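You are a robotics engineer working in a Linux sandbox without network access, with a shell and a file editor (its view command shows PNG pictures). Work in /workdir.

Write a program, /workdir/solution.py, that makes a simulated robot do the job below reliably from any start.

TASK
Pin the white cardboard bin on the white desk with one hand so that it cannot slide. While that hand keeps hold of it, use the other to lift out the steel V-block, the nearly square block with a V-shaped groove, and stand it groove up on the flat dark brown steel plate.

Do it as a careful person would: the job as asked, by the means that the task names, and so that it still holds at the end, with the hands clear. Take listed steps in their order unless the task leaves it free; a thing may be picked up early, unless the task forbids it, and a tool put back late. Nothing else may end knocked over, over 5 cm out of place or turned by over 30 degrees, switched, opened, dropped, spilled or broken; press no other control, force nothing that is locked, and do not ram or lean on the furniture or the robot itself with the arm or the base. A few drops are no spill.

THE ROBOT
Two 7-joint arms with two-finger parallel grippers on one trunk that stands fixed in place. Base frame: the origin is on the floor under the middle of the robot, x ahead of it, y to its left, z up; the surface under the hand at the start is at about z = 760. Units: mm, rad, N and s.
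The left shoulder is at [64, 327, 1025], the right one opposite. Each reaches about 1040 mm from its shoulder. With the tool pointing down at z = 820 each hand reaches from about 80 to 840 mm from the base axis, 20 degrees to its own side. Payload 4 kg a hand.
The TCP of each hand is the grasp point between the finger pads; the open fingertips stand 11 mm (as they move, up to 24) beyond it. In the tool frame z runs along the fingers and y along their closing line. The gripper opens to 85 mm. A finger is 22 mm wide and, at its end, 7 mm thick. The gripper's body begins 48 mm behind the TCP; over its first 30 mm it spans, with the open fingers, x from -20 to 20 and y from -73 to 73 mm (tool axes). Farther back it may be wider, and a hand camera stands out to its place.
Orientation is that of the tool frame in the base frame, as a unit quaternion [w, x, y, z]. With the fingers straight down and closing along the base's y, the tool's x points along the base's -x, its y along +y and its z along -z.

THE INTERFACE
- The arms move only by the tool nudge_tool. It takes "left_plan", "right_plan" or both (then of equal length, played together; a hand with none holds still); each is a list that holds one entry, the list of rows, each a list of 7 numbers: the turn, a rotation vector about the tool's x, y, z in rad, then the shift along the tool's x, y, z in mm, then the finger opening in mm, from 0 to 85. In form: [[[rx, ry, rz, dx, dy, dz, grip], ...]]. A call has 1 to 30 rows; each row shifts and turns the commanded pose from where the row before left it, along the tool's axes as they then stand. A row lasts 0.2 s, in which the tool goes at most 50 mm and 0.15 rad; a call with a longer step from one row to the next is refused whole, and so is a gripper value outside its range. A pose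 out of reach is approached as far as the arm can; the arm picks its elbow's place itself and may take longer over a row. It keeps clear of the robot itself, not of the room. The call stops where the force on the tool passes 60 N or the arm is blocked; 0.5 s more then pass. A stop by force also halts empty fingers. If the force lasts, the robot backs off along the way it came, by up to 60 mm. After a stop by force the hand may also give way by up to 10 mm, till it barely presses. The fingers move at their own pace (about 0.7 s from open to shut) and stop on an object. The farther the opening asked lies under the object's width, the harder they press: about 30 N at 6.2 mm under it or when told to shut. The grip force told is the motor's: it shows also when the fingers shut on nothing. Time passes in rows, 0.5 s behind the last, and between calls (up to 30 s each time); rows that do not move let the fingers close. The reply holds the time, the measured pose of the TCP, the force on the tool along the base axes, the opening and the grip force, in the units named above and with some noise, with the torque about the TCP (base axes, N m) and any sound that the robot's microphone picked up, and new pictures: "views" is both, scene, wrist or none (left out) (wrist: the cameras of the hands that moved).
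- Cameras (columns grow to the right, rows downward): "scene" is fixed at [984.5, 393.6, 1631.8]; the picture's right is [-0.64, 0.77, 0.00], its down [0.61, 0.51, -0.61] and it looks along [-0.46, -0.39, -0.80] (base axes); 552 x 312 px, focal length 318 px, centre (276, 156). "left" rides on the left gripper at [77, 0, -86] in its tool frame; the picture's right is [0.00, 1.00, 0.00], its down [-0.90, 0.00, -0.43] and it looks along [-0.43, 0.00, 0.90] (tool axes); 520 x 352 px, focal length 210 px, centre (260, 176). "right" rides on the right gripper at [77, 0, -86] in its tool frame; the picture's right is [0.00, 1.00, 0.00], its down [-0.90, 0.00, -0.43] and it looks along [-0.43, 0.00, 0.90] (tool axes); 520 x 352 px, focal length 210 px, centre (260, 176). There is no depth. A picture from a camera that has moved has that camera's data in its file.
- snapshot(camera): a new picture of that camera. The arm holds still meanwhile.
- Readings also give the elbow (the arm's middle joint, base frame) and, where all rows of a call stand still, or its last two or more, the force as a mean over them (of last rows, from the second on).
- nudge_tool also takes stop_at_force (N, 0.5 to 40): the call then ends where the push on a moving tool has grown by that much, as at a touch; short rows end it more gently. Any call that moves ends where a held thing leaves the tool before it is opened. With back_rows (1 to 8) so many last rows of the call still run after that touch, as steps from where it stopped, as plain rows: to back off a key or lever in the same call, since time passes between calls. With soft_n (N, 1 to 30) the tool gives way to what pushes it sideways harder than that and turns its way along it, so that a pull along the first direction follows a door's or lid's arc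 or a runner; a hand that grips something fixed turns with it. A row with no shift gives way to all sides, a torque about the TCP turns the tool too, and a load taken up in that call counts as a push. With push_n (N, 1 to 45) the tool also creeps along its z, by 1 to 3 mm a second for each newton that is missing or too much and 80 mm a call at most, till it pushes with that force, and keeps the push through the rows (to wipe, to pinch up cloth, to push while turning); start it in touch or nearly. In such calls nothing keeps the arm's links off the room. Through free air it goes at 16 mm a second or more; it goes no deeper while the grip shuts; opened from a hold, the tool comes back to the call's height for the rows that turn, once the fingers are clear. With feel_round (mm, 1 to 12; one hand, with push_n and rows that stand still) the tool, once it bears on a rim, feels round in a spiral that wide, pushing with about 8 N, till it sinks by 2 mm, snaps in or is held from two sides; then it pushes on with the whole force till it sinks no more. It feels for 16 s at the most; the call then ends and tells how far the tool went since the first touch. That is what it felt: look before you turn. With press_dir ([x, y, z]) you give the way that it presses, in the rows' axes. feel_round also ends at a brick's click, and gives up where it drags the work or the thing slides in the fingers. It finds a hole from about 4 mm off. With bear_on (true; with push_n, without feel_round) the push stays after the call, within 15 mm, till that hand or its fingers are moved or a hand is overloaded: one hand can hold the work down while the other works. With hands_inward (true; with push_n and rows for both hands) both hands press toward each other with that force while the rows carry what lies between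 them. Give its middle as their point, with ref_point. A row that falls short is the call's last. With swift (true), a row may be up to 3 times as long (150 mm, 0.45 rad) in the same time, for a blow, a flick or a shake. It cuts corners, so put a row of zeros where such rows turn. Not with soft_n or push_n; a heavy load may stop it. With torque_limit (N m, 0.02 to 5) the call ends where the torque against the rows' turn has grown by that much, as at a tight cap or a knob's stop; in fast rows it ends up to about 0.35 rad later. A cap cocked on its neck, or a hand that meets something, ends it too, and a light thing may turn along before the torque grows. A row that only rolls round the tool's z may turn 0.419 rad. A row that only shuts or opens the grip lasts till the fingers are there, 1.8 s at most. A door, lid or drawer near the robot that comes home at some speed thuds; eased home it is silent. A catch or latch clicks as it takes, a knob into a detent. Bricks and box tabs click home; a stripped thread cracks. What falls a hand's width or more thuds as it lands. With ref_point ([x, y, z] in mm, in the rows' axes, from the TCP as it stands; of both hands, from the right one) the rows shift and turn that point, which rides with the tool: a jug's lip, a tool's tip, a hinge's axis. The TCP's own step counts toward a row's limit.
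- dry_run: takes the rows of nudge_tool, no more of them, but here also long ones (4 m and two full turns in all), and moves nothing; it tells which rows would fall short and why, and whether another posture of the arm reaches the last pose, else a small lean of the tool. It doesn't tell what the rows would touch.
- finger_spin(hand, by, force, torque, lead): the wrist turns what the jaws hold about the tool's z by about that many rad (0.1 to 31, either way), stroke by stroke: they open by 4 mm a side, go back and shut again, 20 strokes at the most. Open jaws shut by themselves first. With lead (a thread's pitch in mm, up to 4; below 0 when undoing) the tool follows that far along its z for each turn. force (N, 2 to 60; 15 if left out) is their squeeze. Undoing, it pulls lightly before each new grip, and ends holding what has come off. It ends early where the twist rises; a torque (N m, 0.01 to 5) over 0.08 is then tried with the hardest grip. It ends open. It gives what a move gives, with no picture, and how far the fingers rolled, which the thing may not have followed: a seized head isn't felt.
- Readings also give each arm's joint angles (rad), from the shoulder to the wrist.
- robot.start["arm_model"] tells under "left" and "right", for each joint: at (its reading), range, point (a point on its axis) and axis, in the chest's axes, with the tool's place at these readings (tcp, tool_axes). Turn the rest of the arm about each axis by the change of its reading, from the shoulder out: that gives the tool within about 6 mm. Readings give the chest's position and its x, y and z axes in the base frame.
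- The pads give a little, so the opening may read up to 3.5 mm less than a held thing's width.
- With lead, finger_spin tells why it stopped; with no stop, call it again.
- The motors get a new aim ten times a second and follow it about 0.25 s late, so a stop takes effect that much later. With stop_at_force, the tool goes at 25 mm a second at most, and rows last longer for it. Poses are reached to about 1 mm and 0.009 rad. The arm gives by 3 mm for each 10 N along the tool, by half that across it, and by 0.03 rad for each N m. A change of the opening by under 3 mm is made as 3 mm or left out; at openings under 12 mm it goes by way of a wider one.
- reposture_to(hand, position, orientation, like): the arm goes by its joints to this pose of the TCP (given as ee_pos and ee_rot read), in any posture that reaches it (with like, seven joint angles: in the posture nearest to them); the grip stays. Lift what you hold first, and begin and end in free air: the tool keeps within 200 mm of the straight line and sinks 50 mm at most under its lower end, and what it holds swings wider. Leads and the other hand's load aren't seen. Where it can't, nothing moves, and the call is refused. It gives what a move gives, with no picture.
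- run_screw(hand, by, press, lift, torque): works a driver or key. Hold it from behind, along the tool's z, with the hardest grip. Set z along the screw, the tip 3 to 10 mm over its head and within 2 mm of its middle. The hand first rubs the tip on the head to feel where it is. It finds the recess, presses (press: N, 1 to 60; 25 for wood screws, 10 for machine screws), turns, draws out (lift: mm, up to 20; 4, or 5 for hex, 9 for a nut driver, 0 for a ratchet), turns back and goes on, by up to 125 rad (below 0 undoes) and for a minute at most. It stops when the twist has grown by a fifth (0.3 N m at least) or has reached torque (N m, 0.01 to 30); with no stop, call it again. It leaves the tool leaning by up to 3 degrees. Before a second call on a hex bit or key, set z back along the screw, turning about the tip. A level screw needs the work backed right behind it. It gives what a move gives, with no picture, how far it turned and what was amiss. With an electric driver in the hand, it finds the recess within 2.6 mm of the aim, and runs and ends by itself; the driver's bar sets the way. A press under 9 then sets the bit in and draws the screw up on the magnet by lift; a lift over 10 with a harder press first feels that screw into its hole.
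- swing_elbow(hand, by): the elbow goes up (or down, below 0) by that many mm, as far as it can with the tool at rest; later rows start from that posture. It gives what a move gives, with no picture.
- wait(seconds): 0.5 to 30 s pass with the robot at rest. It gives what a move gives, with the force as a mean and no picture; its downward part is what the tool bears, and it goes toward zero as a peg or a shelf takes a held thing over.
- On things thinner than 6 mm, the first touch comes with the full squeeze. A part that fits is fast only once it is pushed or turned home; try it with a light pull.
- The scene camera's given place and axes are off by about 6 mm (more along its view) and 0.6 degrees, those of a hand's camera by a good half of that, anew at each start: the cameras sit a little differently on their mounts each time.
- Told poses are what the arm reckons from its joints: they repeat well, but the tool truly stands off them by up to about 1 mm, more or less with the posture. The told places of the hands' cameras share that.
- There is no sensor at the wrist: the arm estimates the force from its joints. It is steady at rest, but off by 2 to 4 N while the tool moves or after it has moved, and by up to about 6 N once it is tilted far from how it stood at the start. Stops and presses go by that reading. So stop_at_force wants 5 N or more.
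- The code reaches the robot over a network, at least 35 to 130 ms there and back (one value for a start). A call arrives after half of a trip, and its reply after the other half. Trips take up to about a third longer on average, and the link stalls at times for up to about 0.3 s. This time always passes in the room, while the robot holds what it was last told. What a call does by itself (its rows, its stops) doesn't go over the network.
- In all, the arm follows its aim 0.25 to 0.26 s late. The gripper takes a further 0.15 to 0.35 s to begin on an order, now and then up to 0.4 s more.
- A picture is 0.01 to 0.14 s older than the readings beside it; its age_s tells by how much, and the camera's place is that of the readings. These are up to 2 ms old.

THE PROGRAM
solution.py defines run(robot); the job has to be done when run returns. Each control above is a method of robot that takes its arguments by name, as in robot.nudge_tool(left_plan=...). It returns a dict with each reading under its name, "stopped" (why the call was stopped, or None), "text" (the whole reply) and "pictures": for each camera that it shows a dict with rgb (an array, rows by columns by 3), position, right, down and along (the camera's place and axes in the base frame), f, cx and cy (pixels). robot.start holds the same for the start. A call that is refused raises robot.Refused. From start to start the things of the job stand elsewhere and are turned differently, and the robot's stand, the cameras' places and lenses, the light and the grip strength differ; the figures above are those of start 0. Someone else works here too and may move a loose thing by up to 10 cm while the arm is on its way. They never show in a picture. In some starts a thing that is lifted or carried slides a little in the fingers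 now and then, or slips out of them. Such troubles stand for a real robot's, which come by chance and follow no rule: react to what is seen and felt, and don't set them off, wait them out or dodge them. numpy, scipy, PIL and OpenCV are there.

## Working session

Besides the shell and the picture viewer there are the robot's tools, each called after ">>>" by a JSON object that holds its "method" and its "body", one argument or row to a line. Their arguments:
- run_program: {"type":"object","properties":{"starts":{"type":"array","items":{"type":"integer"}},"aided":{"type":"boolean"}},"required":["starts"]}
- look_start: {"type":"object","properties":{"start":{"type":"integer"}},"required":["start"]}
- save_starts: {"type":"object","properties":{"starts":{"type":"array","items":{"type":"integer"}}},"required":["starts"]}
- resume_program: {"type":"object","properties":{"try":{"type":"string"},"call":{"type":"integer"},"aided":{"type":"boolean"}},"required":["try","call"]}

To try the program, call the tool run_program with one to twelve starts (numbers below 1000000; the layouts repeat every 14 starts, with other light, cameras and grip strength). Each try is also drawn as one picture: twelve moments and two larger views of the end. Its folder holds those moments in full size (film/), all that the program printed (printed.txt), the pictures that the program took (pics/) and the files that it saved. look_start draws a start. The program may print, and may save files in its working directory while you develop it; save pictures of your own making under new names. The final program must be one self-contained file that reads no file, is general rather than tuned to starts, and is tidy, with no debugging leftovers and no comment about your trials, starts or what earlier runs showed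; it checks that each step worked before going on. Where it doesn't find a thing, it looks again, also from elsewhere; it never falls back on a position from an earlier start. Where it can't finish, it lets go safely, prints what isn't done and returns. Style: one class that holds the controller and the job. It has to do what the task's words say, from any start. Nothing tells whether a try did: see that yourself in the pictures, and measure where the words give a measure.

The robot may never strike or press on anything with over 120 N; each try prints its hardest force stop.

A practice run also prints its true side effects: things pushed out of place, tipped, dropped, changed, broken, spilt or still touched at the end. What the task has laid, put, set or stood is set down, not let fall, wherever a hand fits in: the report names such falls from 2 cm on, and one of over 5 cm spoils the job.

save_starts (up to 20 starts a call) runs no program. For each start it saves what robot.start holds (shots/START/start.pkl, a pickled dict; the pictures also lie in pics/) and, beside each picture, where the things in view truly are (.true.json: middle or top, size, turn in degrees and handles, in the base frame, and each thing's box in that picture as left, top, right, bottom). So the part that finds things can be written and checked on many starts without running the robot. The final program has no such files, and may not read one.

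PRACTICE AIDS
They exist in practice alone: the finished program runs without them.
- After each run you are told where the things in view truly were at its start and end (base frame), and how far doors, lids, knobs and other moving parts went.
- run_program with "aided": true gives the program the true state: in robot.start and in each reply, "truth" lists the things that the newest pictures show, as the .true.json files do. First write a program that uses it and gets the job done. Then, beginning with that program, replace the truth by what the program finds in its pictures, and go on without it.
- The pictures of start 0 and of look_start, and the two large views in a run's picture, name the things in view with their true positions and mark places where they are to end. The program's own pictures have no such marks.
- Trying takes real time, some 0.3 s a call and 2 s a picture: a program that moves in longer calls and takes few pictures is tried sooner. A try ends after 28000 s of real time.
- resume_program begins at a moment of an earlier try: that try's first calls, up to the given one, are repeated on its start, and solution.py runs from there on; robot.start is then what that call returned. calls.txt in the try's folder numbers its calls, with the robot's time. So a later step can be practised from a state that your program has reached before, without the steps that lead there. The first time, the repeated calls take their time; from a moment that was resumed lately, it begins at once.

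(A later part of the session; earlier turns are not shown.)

```bash
cd /workdir; ls; wc -l src/*; cat src/a_head.py src/b_kin.py src/c_plan.py
```

```text
dev
pics
runs
shots
solution.py
src
src_v1
src_v2
start0
v
   70 src/a_head.py
  213 src/b_kin.py
  371 src/c_plan.py
  163 src/d_see.py
   87 src/e_find.py
  378 src/f_job.py
 1282 total
"""Pin the cardboard bin with one hand and stand the V-block on the steel plate with the other.

Lengths are in mm, angles in rad. A hand pose is [x, y, z, heading, tilt]: the fingers
always close along a level line, the hand camera sits on the side that the heading points
to, and a positive tilt swings the fingers from straight down towards the heading.
A place on the desk is [x, y, yaw].
"""
from collections import namedtuple

import cv2
import numpy as np
from scipy import ndimage
from scipy.spatial import ConvexHull, cKDTree
from scipy.spatial.transform import Rotation

# The things of the job.
DESK_Z = 760.0
FLOOR_Z = DESK_Z + 3.0
BIN_HALF = np.array([121.5, 182.5])
BIN_WALLS = np.array([4.0, 6.4])
BIN_HEIGHT, BIN_FRONT_HEIGHT, BIN_SLOPE_Y = 90.0, 45.0, -87.0
PLATE_HALF = np.array([100.0, 70.0])
PLATE_Z = DESK_Z + 6.0
BLOCK_HALF = np.array([25.0, 22.0, 18.0])
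BLOCK_RADIUS = np.hypot(*BLOCK_HALF[:2])
BLOCK_MASS = 0.52
GROOVE_HALF, GROOVE_DEPTH = 17.0, 17.0

# The robot.
SIDE = {"left": 1.0, "right": -1.0}
OTHER = {"left": "right", "right": "left"}
SHOULDER = np.array([60.0, 330.0, 1024.8])
LINKS = np.array([[0, 0, 0], [0, 5.4, 0], [0, 6.4, 210.4], [0, -6.4, 210.4],
                  [0, -6.4, 208.4], [0, -0.2, 105.9], [0, -0.2, 167.5]])
UPPER_ARM, FOREARM, WRIST_TO_TCP, FLANGE_TO_TCP = 420.8, 314.3, 309.5, 142.0
JOINT_ENDS = np.array([3.05, 2.2, 3.05, 2.53, 3.05, 2.04, 3.05])
LIMB_MASSES = np.array([5.02, 3.04, 1.03])
SHOULDER_TORQUE = 34.2
FULL_OPENING = 85.0
CAMERA_PLACE, CAMERA_TILT = np.array([77.0, 0.0, -86.0]), 0.445
HAND_BALLS = np.array([(0, 0, 0, 26), (0, 35, -30, 30), (0, -35, -30, 30), (0, 42, -72, 30),
                       (0, -42, -72, 30), (0, 0, -110, 45), (-42, 0, -103, 28), (84, 0, -100, 24),
                       (62, 24, -155, 30), (62, -24, -155, 30), (0, 0, -160, 42), (0, 0, -210, 42),
                       (0, 0, -260, 46), (0, 0, -309.5, 56)])
BALL_RADII = np.r_[HAND_BALLS[:, 3], [56, 46, 44, 46], [52, 50, 50, 52, 58, 68]].astype(np.float32)

# How the job is done.
UP = np.array([0.0, 0.0, 1.0])
QUARTER = np.pi / 2
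TILTS = np.radians(np.arange(-50, 66, 5))
HEADINGS = np.radians(np.arange(-180, 180, 15))
GROOVE_WAYS = np.array([(0, 0, 1), (1, 0, 0), (0, 0, -1), (-1, 0, 0), (0, 1, 0), (0, -1, 0)])
SWIVELS = (0.2, 1.45)
LIFT_COST, GOOD_COST = 4.0, 8.0
FINGER_PLAY = 15.0
PIN_OPENING = 28.0
PIN_FORCE = 8.0
TOUCH_FORCE = 10.0
DRAG_FORCE = 12.0
HOVER_Z = DESK_Z + BIN_HEIGHT + 60.0

View = namedtuple("View", "origin axes focal middle edges tones")
Fit = namedtuple("Fit", "place evidence share")
Block = namedtuple("Block", "centre axes")
Scene = namedtuple("Scene", "bin plate parts")
Thing = namedtuple("Thing", "name model half tone period least_share")
Transfer = namedtuple("Transfer", "cost kind swivel grasp release opening")
Plan = namedtuple("Plan", "cost picker pin pin_swivel")


# ---------------------------------------------------------------- geometry and kinematics

def rot_z(angle):
    c, s, o = np.cos(angle), np.sin(angle), np.zeros_like(angle, dtype=float)
    return np.stack([c, -s, o, s, c, o, o, o, o + 1], -1).reshape(np.shape(angle) + (3, 3))


def rot_y(angle):
    c, s, o = np.cos(angle), np.sin(angle), np.zeros_like(angle, dtype=float)
    return np.stack([c, o, s, o, o + 1, o, -s, o, c], -1).reshape(np.shape(angle) + (3, 3))


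def wrap(angle, period=2 * np.pi):
    return (angle + period / 2) % period - period / 2


def norm(vectors):
    return np.linalg.norm(vectors, axis=-1)


def grid(*axes):
    """All combinations of the given values, one a row."""
    return np.stack(np.meshgrid(*axes, indexing="ij"), -1).reshape(-1, len(axes)).astype(float)


def shortfall(value, ample, least):
    """A cost that is 0 from an ample value on, 1 at the least allowed one and steep beyond."""
    lack = np.maximum((value - ample) / (least - ample), 0.0)
    return np.where(lack > 1, 100 * lack, lack ** 2)


def to_world(place, points):
    """Points given relative to a place on the desk, in the base frame."""
    return np.asarray(points, float) @ rot_z(place[2]).T + [place[0], place[1], DESK_Z]


def to_local(place, points):
    return (np.asarray(points, float) - [place[0], place[1], DESK_Z]) @ rot_z(place[2])


def box_distance(offset, half):
    """Signed distance to a box of the given half sizes."""
    excess = np.abs(offset) - half
    return norm(np.maximum(excess, 0)) + np.minimum(excess.max(-1), 0)


def rectangle(half, height):
    return np.array([[sx * half[0], sy * half[1], height]
                     for sx, sy in ((-1, -1), (1, -1), (1, 1), (-1, 1))])


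def tool_axes(pose):
    return rot_z(pose[..., 3]) @ rot_y(-pose[..., 4]) * [1, -1, -1]


def at_height(pose, z):
    pose = np.array(pose, float)
    pose[..., 2] = z
    return pose


def joint_signs(hand):
    side = SIDE[hand]
    return np.array([-side, 1, side, 1, side, 1, side])


def arm_chain(hand, joints):
    """The joints' places and axes, the TCP and the tool's axes."""
    mirror, signs = np.array([1, SIDE[hand], 1]), joint_signs(hand)
    point, frame = SHOULDER * mirror, np.broadcast_to(np.eye(3), joints.shape[:-1] + (3, 3))
    points, axes = [], []
    for i, link in enumerate(LINKS * mirror):
        point = point + frame @ link
        points.append(point)
        axes.append(frame[..., 1 if i % 2 else 2] * signs[i])
        frame = frame @ (rot_y if i % 2 else rot_z)(joints[..., i] * signs[i])
    tcp = point + FLANGE_TO_TCP * frame[..., 2]
    return np.stack(points, -2), np.stack(axes, -2), tcp, frame * [-1, -1, 1]


def shoulder_to_wrist(hand, poses):
    return poses[..., :3] - WRIST_TO_TCP * tool_axes(poses)[..., 2] - SHOULDER * [1, SIDE[hand], 1]


def arm_posture(hand, poses, swivel):
    """Joint angles for hand poses, with the elbow swung outwards from the top by swivel."""
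    span = shoulder_to_wrist(hand, poses)
    length = norm(span)[..., None]
    ahead = span / length
    up = [0, 0, 1] - ahead * ahead[..., 2:]
    up /= norm(up)[..., None]
    along = np.clip((UPPER_ARM ** 2 - FOREARM ** 2 + length ** 2) / (2 * length), 0, UPPER_ARM - 0.1)
    aside = np.cos(swivel) * up + np.sin(swivel) * SIDE[hand] * np.cross(up, ahead)
    upper = along * ahead + np.sqrt(UPPER_ARM ** 2 - along ** 2) * aside
    axes, frame, angles = tool_axes(poses), np.eye(3), []
    for link in (upper, span - upper, axes[..., 2]):
        x, y, z = np.moveaxis(np.einsum("...i,...ij->...j", link, frame), -1, 0)
        angles += [np.arctan2(y, x), np.arctan2(np.hypot(x, y), z)]
        frame = frame @ rot_z(angles[-2]) @ rot_y(angles[-1])
    x, y, _ = np.moveaxis(np.einsum("...i,...ij->...j", -axes[..., 0], frame), -1, 0)
    return np.stack(angles + [np.arctan2(y, x)], -1) * joint_signs(hand)


def follow(hand, joints, paths):
    """Joint angles along paths (path, step, pose), changing as little as possible each step."""
    joints, wanted, result = np.tile(joints, (len(paths), 1)), tool_axes(paths), []
    for step in range(paths.shape[1]):
        points, axes, tcp, frame = arm_chain(hand, joints)
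        effect = np.concatenate([np.cross(axes, tcp[:, None] - points) / 1000, axes], -1)
        turn = np.cross(frame, wanted[:, step], axis=1).sum(2) / 2
        error = np.concatenate([(paths[:, step, :3] - tcp) / 1000, turn], -1)
        gram = effect.transpose(0, 2, 1) @ effect + 1e-4 * np.eye(6)
        joints = joints + (effect @ np.linalg.solve(gram, error[..., None]))[..., 0]
        result.append(joints)
    return np.stack(result, 1)


def strain(hand, poses, joints, load=0.0):
    """The cost of nearing full stretch, a joint's end, a straight wrist or the shoulder's strength."""
    points, axes, tcp, _ = arm_chain(hand, joints)
    limbs = np.diff(np.stack([points[..., 1, :], points[..., 3, :], points[..., 5, :], tcp], -1))
    torque = (np.cross(limbs @ (LIMB_MASSES + load), [0, 0, 9.81e-3]) * axes[..., 1, :]).sum(-1)
    return (shortfall(norm(shoulder_to_wrist(hand, poses)), 700, 731)
            + shortfall((JOINT_ENDS - np.abs(joints)).min(-1), 0.3, 0.04)
            + shortfall(joints[..., 5], 0.5, 0.2)
            + shortfall(np.abs(torque), SHOULDER_TORQUE - 2, SHOULDER_TORQUE))


def hand_balls(poses):
    return poses[..., None, :3] + HAND_BALLS[:, :3] @ np.swapaxes(tool_axes(poses), -1, -2)


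def arm_balls(hand, joints):
    """Centres of the balls that cover hand, forearm and upper arm."""
    points, _, tcp, frame = arm_chain(hand, joints)
    shoulder, elbow, wrist = (points[..., i:i + 1, :] for i in (1, 3, 5))
    return np.concatenate([tcp[..., None, :] + HAND_BALLS[:, :3] @ np.swapaxes(frame, -1, -2),
                           elbow + np.linspace(0.2, 0.8, 4)[:, None] * (wrist - elbow),
                           shoulder + np.linspace(0.3, 1, 6)[:, None] * (elbow - shoulder)], -2)


def arm_gaps(first, second):
    """Clearances between each arm of one list and each of another, both given as balls."""
    if len(first) > len(second):
        return arm_gaps(second, first).T
    others = (second.transpose(1, 0, 2).reshape(-1, 3) - SHOULDER).astype(np.float32)
    squares, gaps = (others ** 2).sum(1), np.empty((len(first), len(second)), np.float32)
    for i, balls in enumerate((first - SHOULDER).astype(np.float32)):
        apart = np.sqrt(np.abs((balls ** 2).sum(1)[:, None] + squares - 2 * balls @ others.T))
        nearest = (apart - BALL_RADII[:, None]).min(0).reshape(len(BALL_RADII), len(second))
        gaps[i] = (nearest - BALL_RADII[:, None]).min(0)
    return gaps


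def gripper_boxes(opening):
    """Middles and half sizes of boxes that cover the hand's +y half, in the tool frame."""
    y = opening / 2
    swing = np.arccos((y - 5.7) / 57.5)
    out = 57.5 * np.sin(swing) - 44
    knuckle = np.array([30.6 + 31.7 * np.cos(swing - 0.99), -83.5 + 31.7 * np.sin(swing - 0.99)])
    link = np.array([y + 25.7, out - 40]) - knuckle
    width = 7 + abs(link[0]) / 7
    spans = [(-11, 11, y, y + 8, out - 27, out + 11), (-19, 19, y + 1, y + 14, out - 42, out - 26),
             (-14, 14, y + 8, y + 32, out - 47, out - 30), (-20, 20, -26, max(y, 26), -70, -46),
             (-20, 20, -44, 44, -100, -68), (-38, 38, -22, 22, -310, -100),
             (-24, 24, -38, 38, -310, -100), (-58, -30, -19, 19, -124, -83),
             (65, 103, -16, 16, -118, -83), (30, 89, -47, 47, -168, -143)]
    spans += [(-8, 8, my - width, my + width, mz - 13, mz + 13)
              for my, mz in knuckle + np.outer([0.15, 0.5, 0.85], link)]
    spans = np.array(spans).reshape(-1, 3, 2)
    return spans.mean(2), np.diff(spans)[..., 0] / 2


def hand_gaps(poses, opening, points):
    """Clearance, up to 25 mm, between the hand at each pose and a cloud of points."""
    middles, halves = gripper_boxes(opening)
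    gaps = []
    for pose, axes in zip(poses, tool_axes(poses)):
        local = (points - pose[:3]) @ axes
        local[:, 1] = np.abs(local[:, 1])
        local = local[(np.abs(local - [22, 0, -140]) < [106, 100, 190]).all(1)]
        lowest = pose[2] + (middles @ axes[2] - halves @ np.abs(axes[2]))[1:].min()
        gaps.append(box_distance(local[:, None] - middles, halves).min(initial=min(25, lowest - DESK_Z)))
    return np.array(gaps)


def side_height(y):
    """Height of the bin's long walls, which slope down to the low front wall."""
    return np.interp(y, [-BIN_HALF[1], BIN_SLOPE_Y], [BIN_FRONT_HEIGHT, BIN_HEIGHT])


def obstacle_points(scene):
    """Points on the bin's walls and on the other parts in it."""
    half_x, half_y = BIN_HALF - 1.5
    rim = np.vstack([grid([-half_x, half_x], np.linspace(-half_y, half_y, 73)),
                     grid(np.linspace(-half_x, half_x, 49), [-half_y, 4 - half_y, half_y])])
    walls = np.vstack([np.c_[rim, side_height(rim[:, 1]) * share] for share in (1, 0.75, 0.5, 0.25)])
    return to_world(scene.bin, np.vstack([walls, scene.parts]))


def room_gap(scene, balls, radii):
    """Clearance of balls from the desk and from the bin, taken as a solid."""
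    heights = balls[..., 2] - DESK_Z
    if scene.bin is None:
        return (heights - BIN_HEIGHT - radii).min(-1)
    from_bin = box_distance(to_local(scene.bin, balls), [*BIN_HALF, BIN_HEIGHT])
    return (np.minimum(heights, from_bin) - radii).min(-1)


def inside(place, half, points, margin=0.0):
    return box_distance(to_local(place, points)[..., :2], half) < -margin


# ---------------------------------------------------------------- planning

def hand_poses(spots, headings, depth, height):
    """Poses (spot, heading, tilt) that put a point depth beyond the TCP at a height above each spot."""
    poses = np.zeros((len(spots), len(headings), len(TILTS), 5))
    poses[..., :3] = np.asarray(spots)[:, None, None]
    poses[..., 3], poses[..., 4] = np.asarray(headings)[:, None], TILTS
    poses[..., 2] += height + 11 * np.abs(np.sin(TILTS))
    poses[..., :3] -= depth * tool_axes(poses)[..., 2]
    return poses


def grip_poses(centres, headings, shallow=False):
    """Poses that hold a block with its centre at each of the given points."""
    return hand_poses(centres, headings, 8, 4 * shallow + 13 * (np.cos(TILTS) - 1))


def press_poses(tops):
    """Poses that set the shut fingertips on each of the given points."""
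    return hand_poses(tops, HEADINGS, 24, 0)


def hover_poses(scene, poses):
    """Poses straight above the given ones from which the hand can travel freely."""
    near_bin = room_gap(scene, hand_balls(at_height(poses, poses[..., 2] + 45)), HAND_BALLS[:, 3]) < 15
    return at_height(poses, np.maximum(poses[..., 2] + 45, np.where(near_bin, HOVER_Z, 0)))


def foot_of(block):
    return block.centre - [0, 0, np.abs(block.axes[2]) @ BLOCK_HALF]


def support_height(scene, spots):
    places = [inside(scene.bin, BIN_HALF, spots), inside(scene.plate, PLATE_HALF, spots)]
    return np.select(places, [FLOOR_Z, PLATE_Z], DESK_Z)


def lies_flat(scene, block):
    return np.abs(block.axes[2]).max() > 0.993 and foot_of(block)[2] < support_height(scene, block.centre) + 6


def stands_on_plate(scene, block):
    corners = block.centre + rectangle(BLOCK_HALF, 0) @ block.axes.T
    return block.axes[2, 2] > 0.99 and inside(scene.plate, PLATE_HALF, corners).all()


def carried(block, grasp, release):
    """The block after the hand that holds it has gone from one pose to another."""
    turn = tool_axes(release) @ tool_axes(grasp).T
    return Block(release[:3] + turn @ (block.centre - grasp[:3]), turn @ block.axes)


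def block_grips(block):
    """(heading, width, the groove's way as the hand sees it, tilt that levels the block) of each grip."""
    grips = []
    upright = block.axes[:, np.abs(block.axes[2]).argmax()]
    for line, half in zip(block.axes.T, BLOCK_HALF):
        for heading in wrap(np.arctan2(line[1], line[0]) + np.array([QUARTER, -QUARTER])):
            way = (GROOVE_WAYS @ (block.axes[:, 2] @ rot_z(heading))).argmax()
< truncated lines 361-386 >
...oom.argmax()])
        room[norm(spots - chosen[-1]) < 35] = 0
    return np.array(chosen)


def pose_costs(scene, hand, swivel, poses, opening, load, pins):
    """The cost of each working pose of the picking hand beside each pinning arm."""
    flat = poses.reshape(-1, 5)
    hovers = hover_poses(scene, flat)
    low, high = arm_posture(hand, flat, swivel), arm_posture(hand, hovers, swivel)
    own = 2 * np.maximum(strain(hand, flat, low, load), strain(hand, hovers, high, load)) + flat[:, 4] ** 2 / 2
    fit = own < 100
    own[fit] += 4 * shortfall(hand_gaps(flat[fit], opening, obstacle_points(scene)), 14, 3)
    fit = own < 100
    costs = np.full((len(flat), len(pins)), np.inf, np.float32)
    gaps = np.minimum(arm_gaps(arm_balls(hand, low[fit]), pins), arm_gaps(arm_balls(hand, high[fit]), pins))
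    costs[fit] = own[fit, None] + 4 * shortfall(gaps, 90, 15)
    return costs.reshape(poses.shape[:-1] + (len(pins),))


def tilted(costs, angle):
    """Costs by tilt (second to last axis), looked up at that tilt plus an angle."""
    index = np.arange(len(TILTS)) + int(np.round(angle / (TILTS[1] - TILTS[0])))
    known = (index >= 0) & (index < len(TILTS))
    return np.where(known[:, None], costs[..., index % len(TILTS), :], np.inf)


def with_regrips(remaining, costs):
    """The costs that remain once the block is put down, if it may be picked up a few times more.

    Remaining costs go by groove's way, spot and heading; pose costs by spot, heading and tilt.
    """
    for _ in range(4):
        held = np.array([(costs + each[:, :, None]).min((0, 1)) for each in remaining])
        held[:4] = np.min([tilted(np.roll(held[:4], roll, 0), roll * QUARTER) for roll in (-1, 0, 1)], 0)
        picked = np.array([(costs + each).min(2) for each in held]) + LIFT_COST
        picked[4:] += 4
        for _ in range(4):
            picked = np.roll(picked[[0, 5, 2, 4, 1, 3]], -len(HEADINGS) // 4, 2)
            remaining = np.minimum(remaining, picked)
    return remaining


def best_transfers(scene, block, hand, swivel, pins, regrip, failed=()):
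    """For each pinning arm, the first transfer of the cheapest way onto the plate, or None.

    With regrip, the block may first be slid, dragged by its top, or put down elsewhere and
    rolled over, till a grip fits that stands it on the plate. Grips that have failed cost more.
    """
    def costs_at(poses, opening, load=0.0):
        costs = pose_costs(scene, hand, swivel, poses, opening, load, pins)
        for apart in (poses - transfer.grasp for transfer in failed if transfer.swivel == swivel):
            costs[(norm(apart[..., :3]) < 20) & (norm(wrap(apart[..., 3:])) < 0.2)] += 15
        return costs

    def consider(kind, grasps, ends, totals, opening):
        grasps, totals = np.broadcast_to(grasps, ends.shape).reshape(-1, 5), totals.reshape(-1, len(pins))
        for pin in np.flatnonzero(totals.min(0) < best):
            choice = totals[:, pin].argmin()
            best[pin], release = totals[choice, pin], ends.reshape(-1, 5)[choice].copy()
            foot = foot_of(carried(block, grasps[choice], release))
            release[2] += support_height(scene, foot) - foot[2]
            transfers[pin] = Transfer(best[pin], kind, swivel, grasps[choice], release, opening)

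    best, transfers = np.full(len(pins), 100.0), [None] * len(pins)
    widest = 2 * BLOCK_HALF[0] + FINGER_PLAY
    on_plate = np.vstack([[0, 0, 0], grid([-50, 50], [-22, 22], [0])])
    nearby = free_spots(scene, block) if regrip else np.zeros((0, 3))
    spots = np.vstack([to_world(scene.plate, on_plate), nearby])
    put = grip_poses(at_height(spots, support_height(scene, spots) + BLOCK_HALF[2]), HEADINGS)
    put_costs = costs_at(put, widest, BLOCK_MASS)
    remaining = np.full((len(GROOVE_WAYS), len(spots), len(HEADINGS), len(pins)), np.inf, np.float32)
    remaining[0, :len(on_plate)] = norm(on_plate)[:, None, None] / 50
    if regrip:
        remaining = with_regrips(remaining, put_costs)
        put_costs[len(on_plate)] = np.inf
    for heading, width, way, slope in block_grips(block):
        grasps = grip_poses([block.centre], [heading])
        grasp_costs = costs_at(grasps, width + FINGER_PLAY, BLOCK_MASS) + LIFT_COST + 4 * (way > 3)
        for roll in (-1, 0, 1) if way < 4 else [0]:
            angle, end_way = slope + roll * QUARTER, (way - roll) % 4 if way < 4 else way
            totals = grasp_costs + tilted(put_costs + remaining[end_way][:, :, None], angle)
            consider("lift", grasps, tilted(put, angle), totals, width + FINGER_PLAY)
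    if not regrip:
        return transfers

    remaining = remaining[:, len(on_plate):, :, None] + norm(nearby - block.centre)[:, None, None, None] / 200
    slid = grip_poses(nearby, HEADINGS, True)
    slid_costs = costs_at(slid, widest)
    for heading, width, way, _ in block_grips(block) if lies_flat(scene, block) else ():
        for skew in (0.0, -0.2, 0.2):
            grasps = grip_poses([block.centre], [heading + skew], True)
            opening = width + FINGER_PLAY + 28 * abs(skew)
            turns = wrap(HEADINGS - heading - skew)
            passed = (turns * turns[:, None] >= 0) & (np.abs(turns) <= np.abs(turns[:, None]))
            passed[:, np.abs(turns).argmin()] = True
            totals = np.stack([slid_costs[:, headings].max(1) for headings in passed], 1) + remaining[way]
            totals += costs_at(grasps, opening) + np.abs(turns)[:, None, None] / 4 + 4 * abs(skew) + 2 + 2 * (way > 3)
            consider("slide", grasps, slid, totals, opening)
    if best.min() > 20:
        heading, _, way, _ = block_grips(block)[0]
        presses = press_poses(nearby + block.centre - foot_of(block))
        press_costs = costs_at(presses, 0.0)
        onward = remaining[way][:, [np.abs(wrap(HEADINGS - heading)).argmin()]]
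        totals = press_costs[0] + press_costs + np.minimum(onward, 60) + 15
        totals[0] = np.inf
        consider("drag", presses[0], presses, totals, 0.0)
    return transfers


def next_transfer(scene, block, hand, pin_arm, failed, swivel):
    """The cheapest transfer whose paths are clear, or None. The given swivel is preferred."""
    failed, rest = list(failed), rest_pose(hand, pin_arm)
    for _ in range(5):
        options = []
        for regrip in (False, True):
            if min((option.cost for option in options), default=np.inf) > GOOD_COST:
                for each in SWIVELS:
                    options += filter(None, best_transfers(scene, block, hand, each, pin_arm[None], regrip, failed))
        if not options:
            break
        transfer = min(options, key=lambda option: option.cost + (option.swivel != swivel))
        stops = [rest, hover_poses(scene, transfer.grasp), hover_poses(scene, transfer.release)]
        joints = arm_posture(hand, np.array(stops), transfer.swivel)
        if all(find_path(scene, hand, joints[i], stops[i], stops[i + 1], pin_arm, i == 1) is not None
               for i in range(2 if transfer.kind == "lift" else 1)):
            return transfer
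        failed.append(transfer)
    return None


def all_transfers(scene, block, hand, pin_arm, failed=(), swivel=None):
    """The transfers that stand the block on the plate; an empty list if no way is found."""
    transfers = []
    while len(transfers) < 6:
        transfer = next_transfer(scene, block, hand, pin_arm, failed, swivel)
        if transfer is None or (len(transfers) > 1 and transfer.cost > transfers[-2].cost - 1):
            break
        transfers.append(transfer)
        block, swivel = carried(block, transfer.grasp, transfer.release), transfer.swivel
        if stands_on_plate(scene, block) and transfer.kind == "lift":
            return transfers
    return []


def pin_poses(scene):
    """Hand poses that pinch the rim of one of the bin's walls."""
    half_x, half_y = BIN_HALF - 3
    tilts = np.radians(np.arange(-20, 61, 10))
    rim = np.vstack([grid([-half_x, half_x], np.linspace(-145, 145, 9), [-QUARTER, QUARTER], tilts),
                     grid(np.linspace(-84, 84, 7), [-half_y, half_y], [0, np.pi], tilts)])
    points = to_world(scene.bin, np.c_[rim[:, :2], side_height(rim[:, 1]) + 2])
    return np.c_[points, wrap(rim[:, 2] + scene.bin[2]), rim[:, 3]]


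def pin_options(scene, block, hand):
    """Pinning poses within the hand's reach, with their elbow swivels, costs and arms' balls."""
    poses = pin_poses(scene)
    swivels = np.repeat(SWIVELS, len(poses))
    poses = np.tile(poses, (len(SWIVELS), 1))
    hovers = at_height(poses, HOVER_Z)
    joints = arm_posture(hand, poses, swivels[:, None])
    costs = 2 * np.maximum(strain(hand, poses, joints),
                           strain(hand, hovers, arm_posture(hand, hovers, swivels[:, None])))
    costs += 0.5 * poses[:, 4] ** 2
    corners = block.centre + grid(*[[-1, 0, 1]] * 3) * BLOCK_HALF @ block.axes.T
    fit = costs < 100
    gaps = hand_gaps(poses[fit], PIN_OPENING, np.vstack([obstacle_points(scene), corners]))
    costs[fit] += 3 * shortfall(gaps, 13, 5)
    fit = costs < 100
    return poses[fit], swivels[fit], costs[fit], arm_balls(hand, joints[fit])


def rank_plans(scene, block):
    """Ways to share the job between the hands, the cheapest first."""
    plans = []
    options = {hand: pin_options(scene, block, OTHER[hand]) for hand in SIDE}
    for regrip in (False, True):
        for hand, (pins, swivels, pin_costs, balls) in options.items():
            for swivel in SWIVELS if len(pins) else ():
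                transfers = best_transfers(scene, block, hand, swivel, balls, regrip)
                crossing = SIDE[hand] * (scene.plate[1] - pins[:, 1]) < 0
                costs = [each.cost if each else np.inf for each in transfers] + pin_costs + 1.5 * crossing
                plans += [Plan(costs[i], hand, pins[i], swivels[i]) for i in np.argsort(costs)[:3] if costs[i] < 100]
        plans.sort(key=lambda plan: plan.cost)
        if plans and plans[0].cost < GOOD_COST:
            break
    return plans


def pinning_arm(plan):
    hand = OTHER[plan.picker]
    return arm_balls(hand, arm_posture(hand, plan.pin, plan.pin_swivel))


def is_workable(scene, block, plan):
    """Whether there are clear paths to the pinning pose and for each transfer up to the plate."""
    picker, pinner, pin_arm = plan.picker, OTHER[plan.picker], pinning_arm(plan)
    waiting = arm_balls(picker, arm_posture(picker, rest_pose(picker, pin_arm), SWIVELS[1]))
    joints = arm_posture(pinner, rest_pose(pinner), plan.pin_swivel)
    path = find_path(scene, pinner, joints, rest_pose(pinner), at_height(plan.pin, HOVER_Z), waiting)
    return path is not None and bool(all_transfers(scene, block, picker, pin_arm))


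def rest_pose(hand, other_arm=None):
    """A high pose that overlooks the desk, swung outwards as far as the other arm needs."""
    outward = np.array([0.0, 0.3, 0.6])
    spots = SHOULDER + rot_z(outward) @ [500, 0, 70]
    poses = np.c_[spots, outward - 0.2, np.full(3, 0.65)] * [1, SIDE[hand], 1, SIDE[hand], 1]
    if other_arm is None:
        return poses[0]
    gaps = arm_gaps(arm_balls(hand, arm_posture(hand, poses, SWIVELS[0])), other_arm[None] + 60 * UP)
    return poses[np.minimum(gaps, 70).argmax()]


def look_poses(hand, swivel, start, target, height, other_arm, views):
    """Poses from which the hand's camera sees a target from a new side, the best first."""
    options = grid(np.linspace(-0.75, 0.75, 11), np.linspace(-0.75, 0.75, 11), HEADINGS[::2])
    slants, headings = options[:, :2], options[:, 2]
    ahead = -(slants * np.c_[np.cos(headings), np.sin(headings)]).sum(1)
    rays = height * np.c_[slants, np.ones(len(slants))]
    poses = np.c_[target + rays, headings, CAMERA_TILT + np.arctan(ahead) - 0.22]
    poses[:, :3] -= tool_axes(poses) @ CAMERA_PLACE
    joints = arm_posture(hand, poses, swivel)
    sight = target + rays[:, None, None] * np.linspace(0.2, 1, 9)[:, None, None]
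    costs = (strain(hand, poses, joints) + 3 * norm(slants) ** 2 + np.abs(wrap(headings - start[3])) / 3
             + 2 * shortfall(arm_gaps(arm_balls(hand, joints), other_arm[None])[:, 0], 90, 25)
             + 2 * ((norm(sight - other_arm) - BALL_RADII).min((1, 2)) < 10))
    for view in views:
        eye = view.origin - target
        costs += 3 * np.maximum(1 - norm(slants - eye[:2] / eye[2]) / 0.5, 0)
    return [poses[i] for i in np.argsort(costs)[:6] if costs[i] < 100]


def path_length(poses):
    steps = np.diff(poses, axis=-2)
    return np.hypot(norm(steps[..., :3]), 250 * norm(steps[..., 3:]))


def trace(corners, steps):
    """Evenly spaced poses along each leg of paths (path, corner, pose)."""
    shares = np.arange(1, steps + 1)[:, None] / steps
    legs = corners[:, :-1, None] + shares * np.diff(corners, axis=1)[:, :, None]
    return legs.reshape(len(corners), -1, 5)


def find_path(scene, hand, joints, start, end, other_arm, loaded=False):
    """The corner poses of a clear path, or None.

    Two corners between start and end are shifted at random and the best paths kept. A loaded
    hand also stays low, over the desk, and not over the other hand or the other parts.
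    """
    def costs_of(corners):
        poses = trace(corners, 14)
        postures = follow(hand, joints, poses)
        balls = arm_balls(hand, postures)
        gaps = arm_gaps(balls.reshape(-1, len(BALL_RADII), 3), other_arm[None]).reshape(poses.shape[:2])
        risk = (strain(hand, poses, postures, BLOCK_MASS * loaded) + 3 * shortfall(gaps, 80, 8)
                + 2 * shortfall(room_gap(scene, balls, radii), 24 if loaded else 45, 8))
        costs = risk.max(1) + risk.mean(1) + path_length(corners).sum(1) / 500
        if loaded:
            exposure = (poses[..., 2] - DESK_Z) / 100 + 2 * (underneath.query(poses[..., :2])[0] < 40)
            costs += (exposure[:, 1:] * path_length(poses)).sum(1) / 400
            costs += np.maximum(overhang(scene, poses).max(1) + 30, 0) / 50
        return costs, risk.max(1)

    radii = BALL_RADII.copy()
    if loaded:
        radii[0] += 12
        underneath = cKDTree(np.vstack([other_arm[:len(HAND_BALLS)], to_world(scene.bin, scene.parts)])[:, :2])
    random = np.random.default_rng(0)
    turn = wrap(end[3] - start[3])
    bearable = max(100, 1.02 * costs_of(np.array([[start, start]]))[1][0])
    for heading in start[3] + np.array([turn, turn - np.copysign(2 * np.pi, turn), turn]):
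        kept = np.linspace(start, [*end[:3], heading, end[4]], 4)[None]
        for scale in (1, 0.8, 0.5, 0.3, 0.2, 0.1, 0.05):
            corners = kept[np.arange(160) % len(kept)]
            shifts = random.normal(size=(160, 2, 5)) * random.random((160, 1, 1)) * [170, 170, 90, 0.6, 0.3]
            corners[len(kept):, 1:3] += scale * shifts[len(kept):]
            costs, risks = costs_of(corners)
            order = np.argsort(costs)[:8]
            kept = corners[order]
        if risks[order[0]] < bearable:
            return kept[0]
    return None
```

```bash
cd /workdir; cat src/d_see.py src/e_find.py
```

```text
# ---------------------------------------------------------------- vision

def project(view, points):
    """Pixel positions of points, and their depths."""
    local = (points - view.origin) @ view.axes
    depth = np.maximum(local[..., 2:], 1.0)
    return view.focal * local[..., :2] / depth + view.middle, depth[..., 0]


def sample(image, pixels):
    """An image's values at a two-dimensional array of pixel positions; 0 outside it."""
    return cv2.remap(image, pixels.astype(np.float32), None, cv2.INTER_LINEAR)


def edge_map(rgb):
    """Thin edges as strength times the cosine and sine of twice their direction."""
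    logs = np.log(cv2.GaussianBlur(rgb, (0, 0), 0.8) + 25)
    slopes = np.gradient(logs, axis=1) + 1j * np.gradient(logs, axis=0)
    squares = (slopes ** 2).mean(2)
    size, angle = np.sqrt(np.abs(squares)).astype(np.float32), np.angle(squares)
    pixels = np.dstack(np.indices(size.shape)[::-1])
    across = np.dstack([np.cos(angle / 2), np.sin(angle / 2)])
    beside = [sample(size, pixels + step * across) for step in (-1, 1, -3, 3)]
    rise = np.maximum(size - (beside[2] + beside[3]) / 2, 0) * (size > np.maximum(*beside[:2]))
    strength = rise ** 2 / (rise ** 2 + (2 * np.median(size) + 0.004) ** 2)
    return -strength[..., None] * np.dstack([np.cos(angle), np.sin(angle)])


def tone_map(rgb):
    """Which pixels are brown like the bin's floor, and which dark and dull like the plate."""
    rgb = cv2.GaussianBlur(rgb, (0, 0), 1) + 3
    whiteness = rgb.min(2)
    logs = np.log(rgb / np.median(rgb[whiteness >= np.percentile(whiteness, 90)], 0))
    light, warmth = logs.mean(2), logs[..., 0] - logs[..., 2]
    return np.dstack([warmth > 0.22, (np.abs(warmth - 0.1) < 0.35) & (light < -0.17)])


def make_view(picture, shift=0.0, solids=()):
    """A picture made ready for measuring; the convex solids (corner points) hide parts of it."""
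    rgb = picture["rgb"].astype(np.float32)
    axes = np.column_stack([picture[name] for name in ("right", "down", "along")])
    view = View(np.add(picture["position"], shift), axes, picture["f"],
                np.array([picture["cx"], picture["cy"]]) - 0.5, None, None)
    free = np.ones(rgb.shape[:2], np.float32)
    for corners in solids:
        pixels, depths = project(view, corners)
        if depths.min() > 8:
            cv2.fillConvexPoly(free, cv2.convexHull(pixels.astype(np.int32)), 0)
    free = cv2.erode(free, np.ones((7, 7)))
    edges, tones = (np.dstack([layers * free[..., None], free]).astype(np.float32)
                    for layers in (edge_map(rgb), tone_map(rgb)))
    return view._replace(edges=edges, tones=tones)


def wireframe(edges, spacing):
    """Samples along edges (start, end, two face normals, how many must face the eye, weight)."""
    rows = []
    for start, end, first, second, needed, weight in edges:
        count = int(norm(np.subtract(end, start)) / spacing) + 1
        step = np.subtract(end, start) / count
        rows += [np.r_[start + (i + 0.5) * step, step * weight, first, second, needed] for i in range(count)]
    return np.array(rows, np.float32)


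def block_model(axes, spacing):
    """The wireframe of a block with the given axes; its top edges count most."""
    length, width, height = BLOCK_HALF
    top = np.abs(axes[2]) @ BLOCK_HALF
    profile = np.array([(-width, -height), (width, -height), (width, height), (GROOVE_HALF, height),
                        (0, height - GROOVE_DEPTH), (-GROOVE_HALF, height), (-width, height)])
    corners = profile @ axes.T[1:]
    along, across, groove = axes.T
    normals = [-across, -groove, across, groove, groove, groove, groove, -across]
    edges = []
    for i, corner in enumerate(corners):
        faces = (groove + across, groove - across, 2) if i == 4 else (normals[i], normals[i + 1], 1)
        edges.append((corner - length * along, corner + length * along, *faces))
        edges += [(corners[i - 1] + length * end, corner + length * end, normals[i], end, 1)
                  for end in (along, -along)]
    return wireframe([(*edge, 1.0 if max(edge[0][2], edge[1][2]) > top - 1 else 0.4)
                      for edge in edges], spacing)


def plate_model(spacing):
    corners = rectangle(PLATE_HALF, PLATE_Z - DESK_Z)
    return wireframe([(corners[i - 1], corners[i], UP, UP, 0, 1.0) for i in range(4)], spacing)


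def bin_model(spacing):
    """The bin's wireframe: the rim, and the corners and foot of the walls inside and outside."""
    edges = []
    for half, floor, facing in ((BIN_HALF, 1.0, 1), (BIN_HALF - BIN_WALLS, 5.0, -1)):
        feet = rectangle(half, floor)
        tops = np.c_[feet[:, :2], side_height(feet[:, 1])]
        rim = np.insert(tops, [2, 4], [[x, BIN_SLOPE_Y, BIN_HEIGHT] for x in (half[0], -half[0])], 0)
        normals = facing * np.array([[-1, 0, 0], [0, -1, 0], [1, 0, 0], [0, 1, 0], [-1, 0, 0]])
        needed, weight = (1, 0.35) if facing > 0 else (2, 1.0)
        edges += [(rim[i - 1], rim[i], UP, UP, 0, weight) for i in range(6)]
        edges += [(feet[i - 1], feet[i], normals[i], normals[i], 2, weight) for i in range(4)]
        edges += [(feet[i], tops[i], normals[i], normals[i + 1], needed, weight) for i in range(4)]
    return wireframe(edges, spacing)


def pads_model(opening):
    """The edges of the finger pads that the hand camera sees, in the tool frame."""
    lines = np.array([[(11, 1, -26.5), (11, 1, 9)], [(11, 7.5, -26.5), (11, 7.5, 9)],
                      [(11, 1, 10), (11, 7.5, 10)], [(-11, 0, -26), (-11, 0, 7)],
                      [(-8, 0, 11), (8, 0, 11)]]) + [0, opening / 2, -2]
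    return wireframe([(*line * [1, side, 1], UP, UP, 0, 3.0 if i == 2 else 1.0)
                      for i, line in enumerate(lines) for side in (-1, 1)], 2)


def frames_of(places):
    """The rotations of places [x, y, z, yaw] or [x, y, z, yaw, pitch, roll]."""
    return Rotation.from_euler("ZYX"[:places.shape[1] - 3], places[:, 3:]).as_matrix()


def match(views, model, places, blur):
    """How much of the model's edges is found, and how much is in sight, at places [x, y, z, yaw]."""
    found, sighted = np.zeros((2, len(places)))
    points, steps, first, second = np.split(model[:, :12], 4, 1)
    for view in views:
        sigma = max(blur * view.focal / norm(places[:, :3].mean(0) - view.origin), 0.9)
        edges = cv2.GaussianBlur(view.edges, (0, 0), sigma)
        for start in range(0, len(places), 2000):
            batch = slice(start, start + 2000)
            frames = frames_of(places[batch]).transpose(0, 2, 1).astype(np.float32)
            rays = points - np.einsum("nij,nj->ni", frames, view.origin - places[batch, :3])[:, None].astype(np.float32)
            to_camera = frames @ view.axes.astype(np.float32)
            spots, ways = rays @ to_camera, steps @ to_camera
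            depth = np.maximum(spots[..., 2], 1)
            u, v = spots[..., 0] / depth, spots[..., 1] / depth
            du, dv = ways[..., 0] - ways[..., 2] * u, ways[..., 1] - ways[..., 2] * v
            facing = sum(np.einsum("nsi,si->ns", rays, normal) < -0.1 * depth for normal in (first, second))
            length = np.hypot(du, dv) + 1e-6
            seen = sample(edges, np.dstack([u, v]) * view.focal + view.middle.astype(np.float32))
            agreement = (seen[..., 0] * (du * du - dv * dv) + seen[..., 1] * 2 * du * dv) / length ** 2
            length *= facing >= model[:, 12]
            found[batch] += (length * np.clip(2.5 * sigma * agreement, -1, 1)).sum(1)
            sighted[batch] += (length * seen[..., 2]).sum(1)
    return found, sighted


def best_fit(views, model, places, steps, tries=12):
    """Refines the best of the places, which lie steps apart, till the model fits the views."""
    def evidence(candidates):
        found, sighted = match(views, model, candidates, 0.6 * steps[0])
        return found - 0.3 * sighted, found / (sighted + 1e-6)

    scores, kept = evidence(places)[0], []
    while len(kept) < tries and np.isfinite(scores.max()):
        kept.append(places[scores.argmax()])
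        scores[(np.abs(places - kept[-1]) <= 1.5 * steps).all(1)] = -np.inf
    moves = grid(*[[-1, 0, 1] if step else [0] for step in steps])
    while steps[0] > 0.3:
        steps = 0.7 * steps
        candidates = np.array(kept)[:, None] + moves * steps
        scores = evidence(candidates.reshape(-1, len(steps)))[0].reshape(len(kept), -1)
        order = np.argsort(-scores.max(1))[:len(kept) * 3 // 4 + 1]
        kept = candidates[order, scores.argmax(1)[order]]
    return Fit(kept[0], *np.ravel(evidence(kept[:1])))


BIN = Thing("bin", bin_model, BIN_HALF, 0, 2 * np.pi, 0.28)
PLATE = Thing("plate", plate_model, PLATE_HALF, 1, np.pi, 0.42)
RESTING_AXES = [np.eye(3), rot_y(QUARTER), rot_y(QUARTER) @ rot_z(QUARTER), rot_y(np.pi)]


def tone_shares(views, points):
    """For each row of points, the shares of those in sight that look brown and that look dull."""
    counts = sum(sample(view.tones, project(view, points)[0]) for view in views).sum(1)
    return counts[:, :2] / np.maximum(counts[:, 2:], 1)


def spread(spots, yaws):
    """Places [x, y, z, yaw] for each spot with each yaw."""
    return np.c_[np.repeat(spots, len(yaws), 0), np.tile(yaws, len(spots))]


def spots_around(middle, reach, step):
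    offsets = grid(*[np.arange(-reach, reach + 1, step)] * 2, [0])
    return offsets[norm(offsets) <= reach] + [middle[0], middle[1], DESK_Z]


def locate(thing, views, spots, step):
    """The best fit of bin or plate at spots that lie step apart, or None if none has its tone."""
    patch = spots_around([0, 0], 0.8 * thing.half.min(), 0.2 * thing.half.min()) * [1, 1, 0]
    spots = spots[tone_shares(views, spots[:, None] + patch)[:, thing.tone] > 0.45]
    if len(spots) == 0:
        return None
    turn = step / norm(thing.half)
    return best_fit(views, thing.model(2 * step), spread(spots, np.arange(0, thing.period, turn)),
                    np.array([step, step, 0, turn]))


def relocate(thing, views, place, reach):
    """The best fit of bin or plate within reach of a known place."""
    turn = 3 / norm(thing.half)
    places = spread(spots_around(place, reach, 3), place[2] + turn * np.arange(-reach, reach + 1, 3) / 3)
    return best_fit(views, thing.model(10), places, np.array([3, 3, 0, turn]))


def fit_block(views, axes, places, steps):
    """The best fit of a block with the given axes at one of the places, and that block."""
    rough = best_fit(views, block_model(axes, 9), places, np.array(steps))
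    fit = best_fit(views, block_model(axes, 4), rough.place[None], np.array(steps) / 3)
    return fit, Block(fit.place[:3], frames_of(fit.place[None])[0] @ axes)


def locate_block(views, scene, spots):
    """The block lying flat on any of its faces at one of the spots, or None if that isn't clear."""
    fits = []
    for axes in RESTING_AXES:
        centres = at_height(spots, support_height(scene, spots) + np.abs(axes[2]) @ BLOCK_HALF)
        yaws = np.radians(np.arange(0, 180 if abs(axes[2, 2]) > 0.5 else 360, 10))
        fits.append(fit_block(views, axes, spread(centres, yaws), [5, 5, 0, 0.175]))
    (best, block), (second, _) = sorted(fits, key=lambda pair: -pair[0].evidence)[:2]
    return block if best.share > 0.42 and best.evidence > max(second.evidence, 30) + 50 else None


def confirm_block(views, block):
    """The block measured anew, or None if it isn't seen close to where it is expected."""
    places = grid(*[np.arange(-12, 13, 4)] * 2, [0], np.arange(-0.3, 0.31, 0.15)) + [*block.centre, 0]
    fit, seen = fit_block(views, block.axes, places, [4, 4, 0, 0.15])
    return seen if fit.share > 0.36 and fit.evidence > 15 else None


def measure_parts(views, place, block):
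    """Points on the top edges of the other parts in the bin, at the heights where the views agree."""
    xs, ys = (np.arange(-half, half, 2.0) for half in BIN_HALF - BIN_WALLS - 10)
    heights = np.arange(3.0, 56, 2)
    points = to_world(place, grid(xs, ys, heights)).reshape(len(xs), -1, 3)
    edges, sighted = [], 0
    for view in views:
        seen = sample(cv2.GaussianBlur(view.edges, (0, 0), 1), project(view, points)[0])
        roll = np.arctan2(view.axes[0, 1], view.axes[0, 0])
        edges.append(2.5 * (seen[..., 0] + 1j * seen[..., 1]) * np.exp(-2j * roll))
        sighted += seen[..., 2]
    agreement = np.abs(np.sum(edges, 0)) ** 2 - np.sum(np.abs(edges) ** 2, 0)
    agreement /= np.maximum(sighted * (sighted - 1), 4)
    agreement[box_distance((at_height(points, block.centre[2]) - block.centre) @ block.axes, BLOCK_HALF) < 8] = 0
    agreement = agreement.reshape(len(xs), len(ys), -1)
    support = ndimage.gaussian_filter(agreement, (8, 8, 0))
    found = (support == support.max(2, keepdims=True)) & (support > 0.02) & (agreement > 0.16) & (heights > 6)
    filled = ndimage.distance_transform_edt(~np.pad(found.any(2), 10)) < 7
    cores = ndimage.distance_transform_edt(filled) > 11
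    found &= ndimage.distance_transform_edt(~cores)[10:-10, 10:-10, None] < 8
    return grid(xs, ys, heights + 1)[found.ravel()][::3]
```

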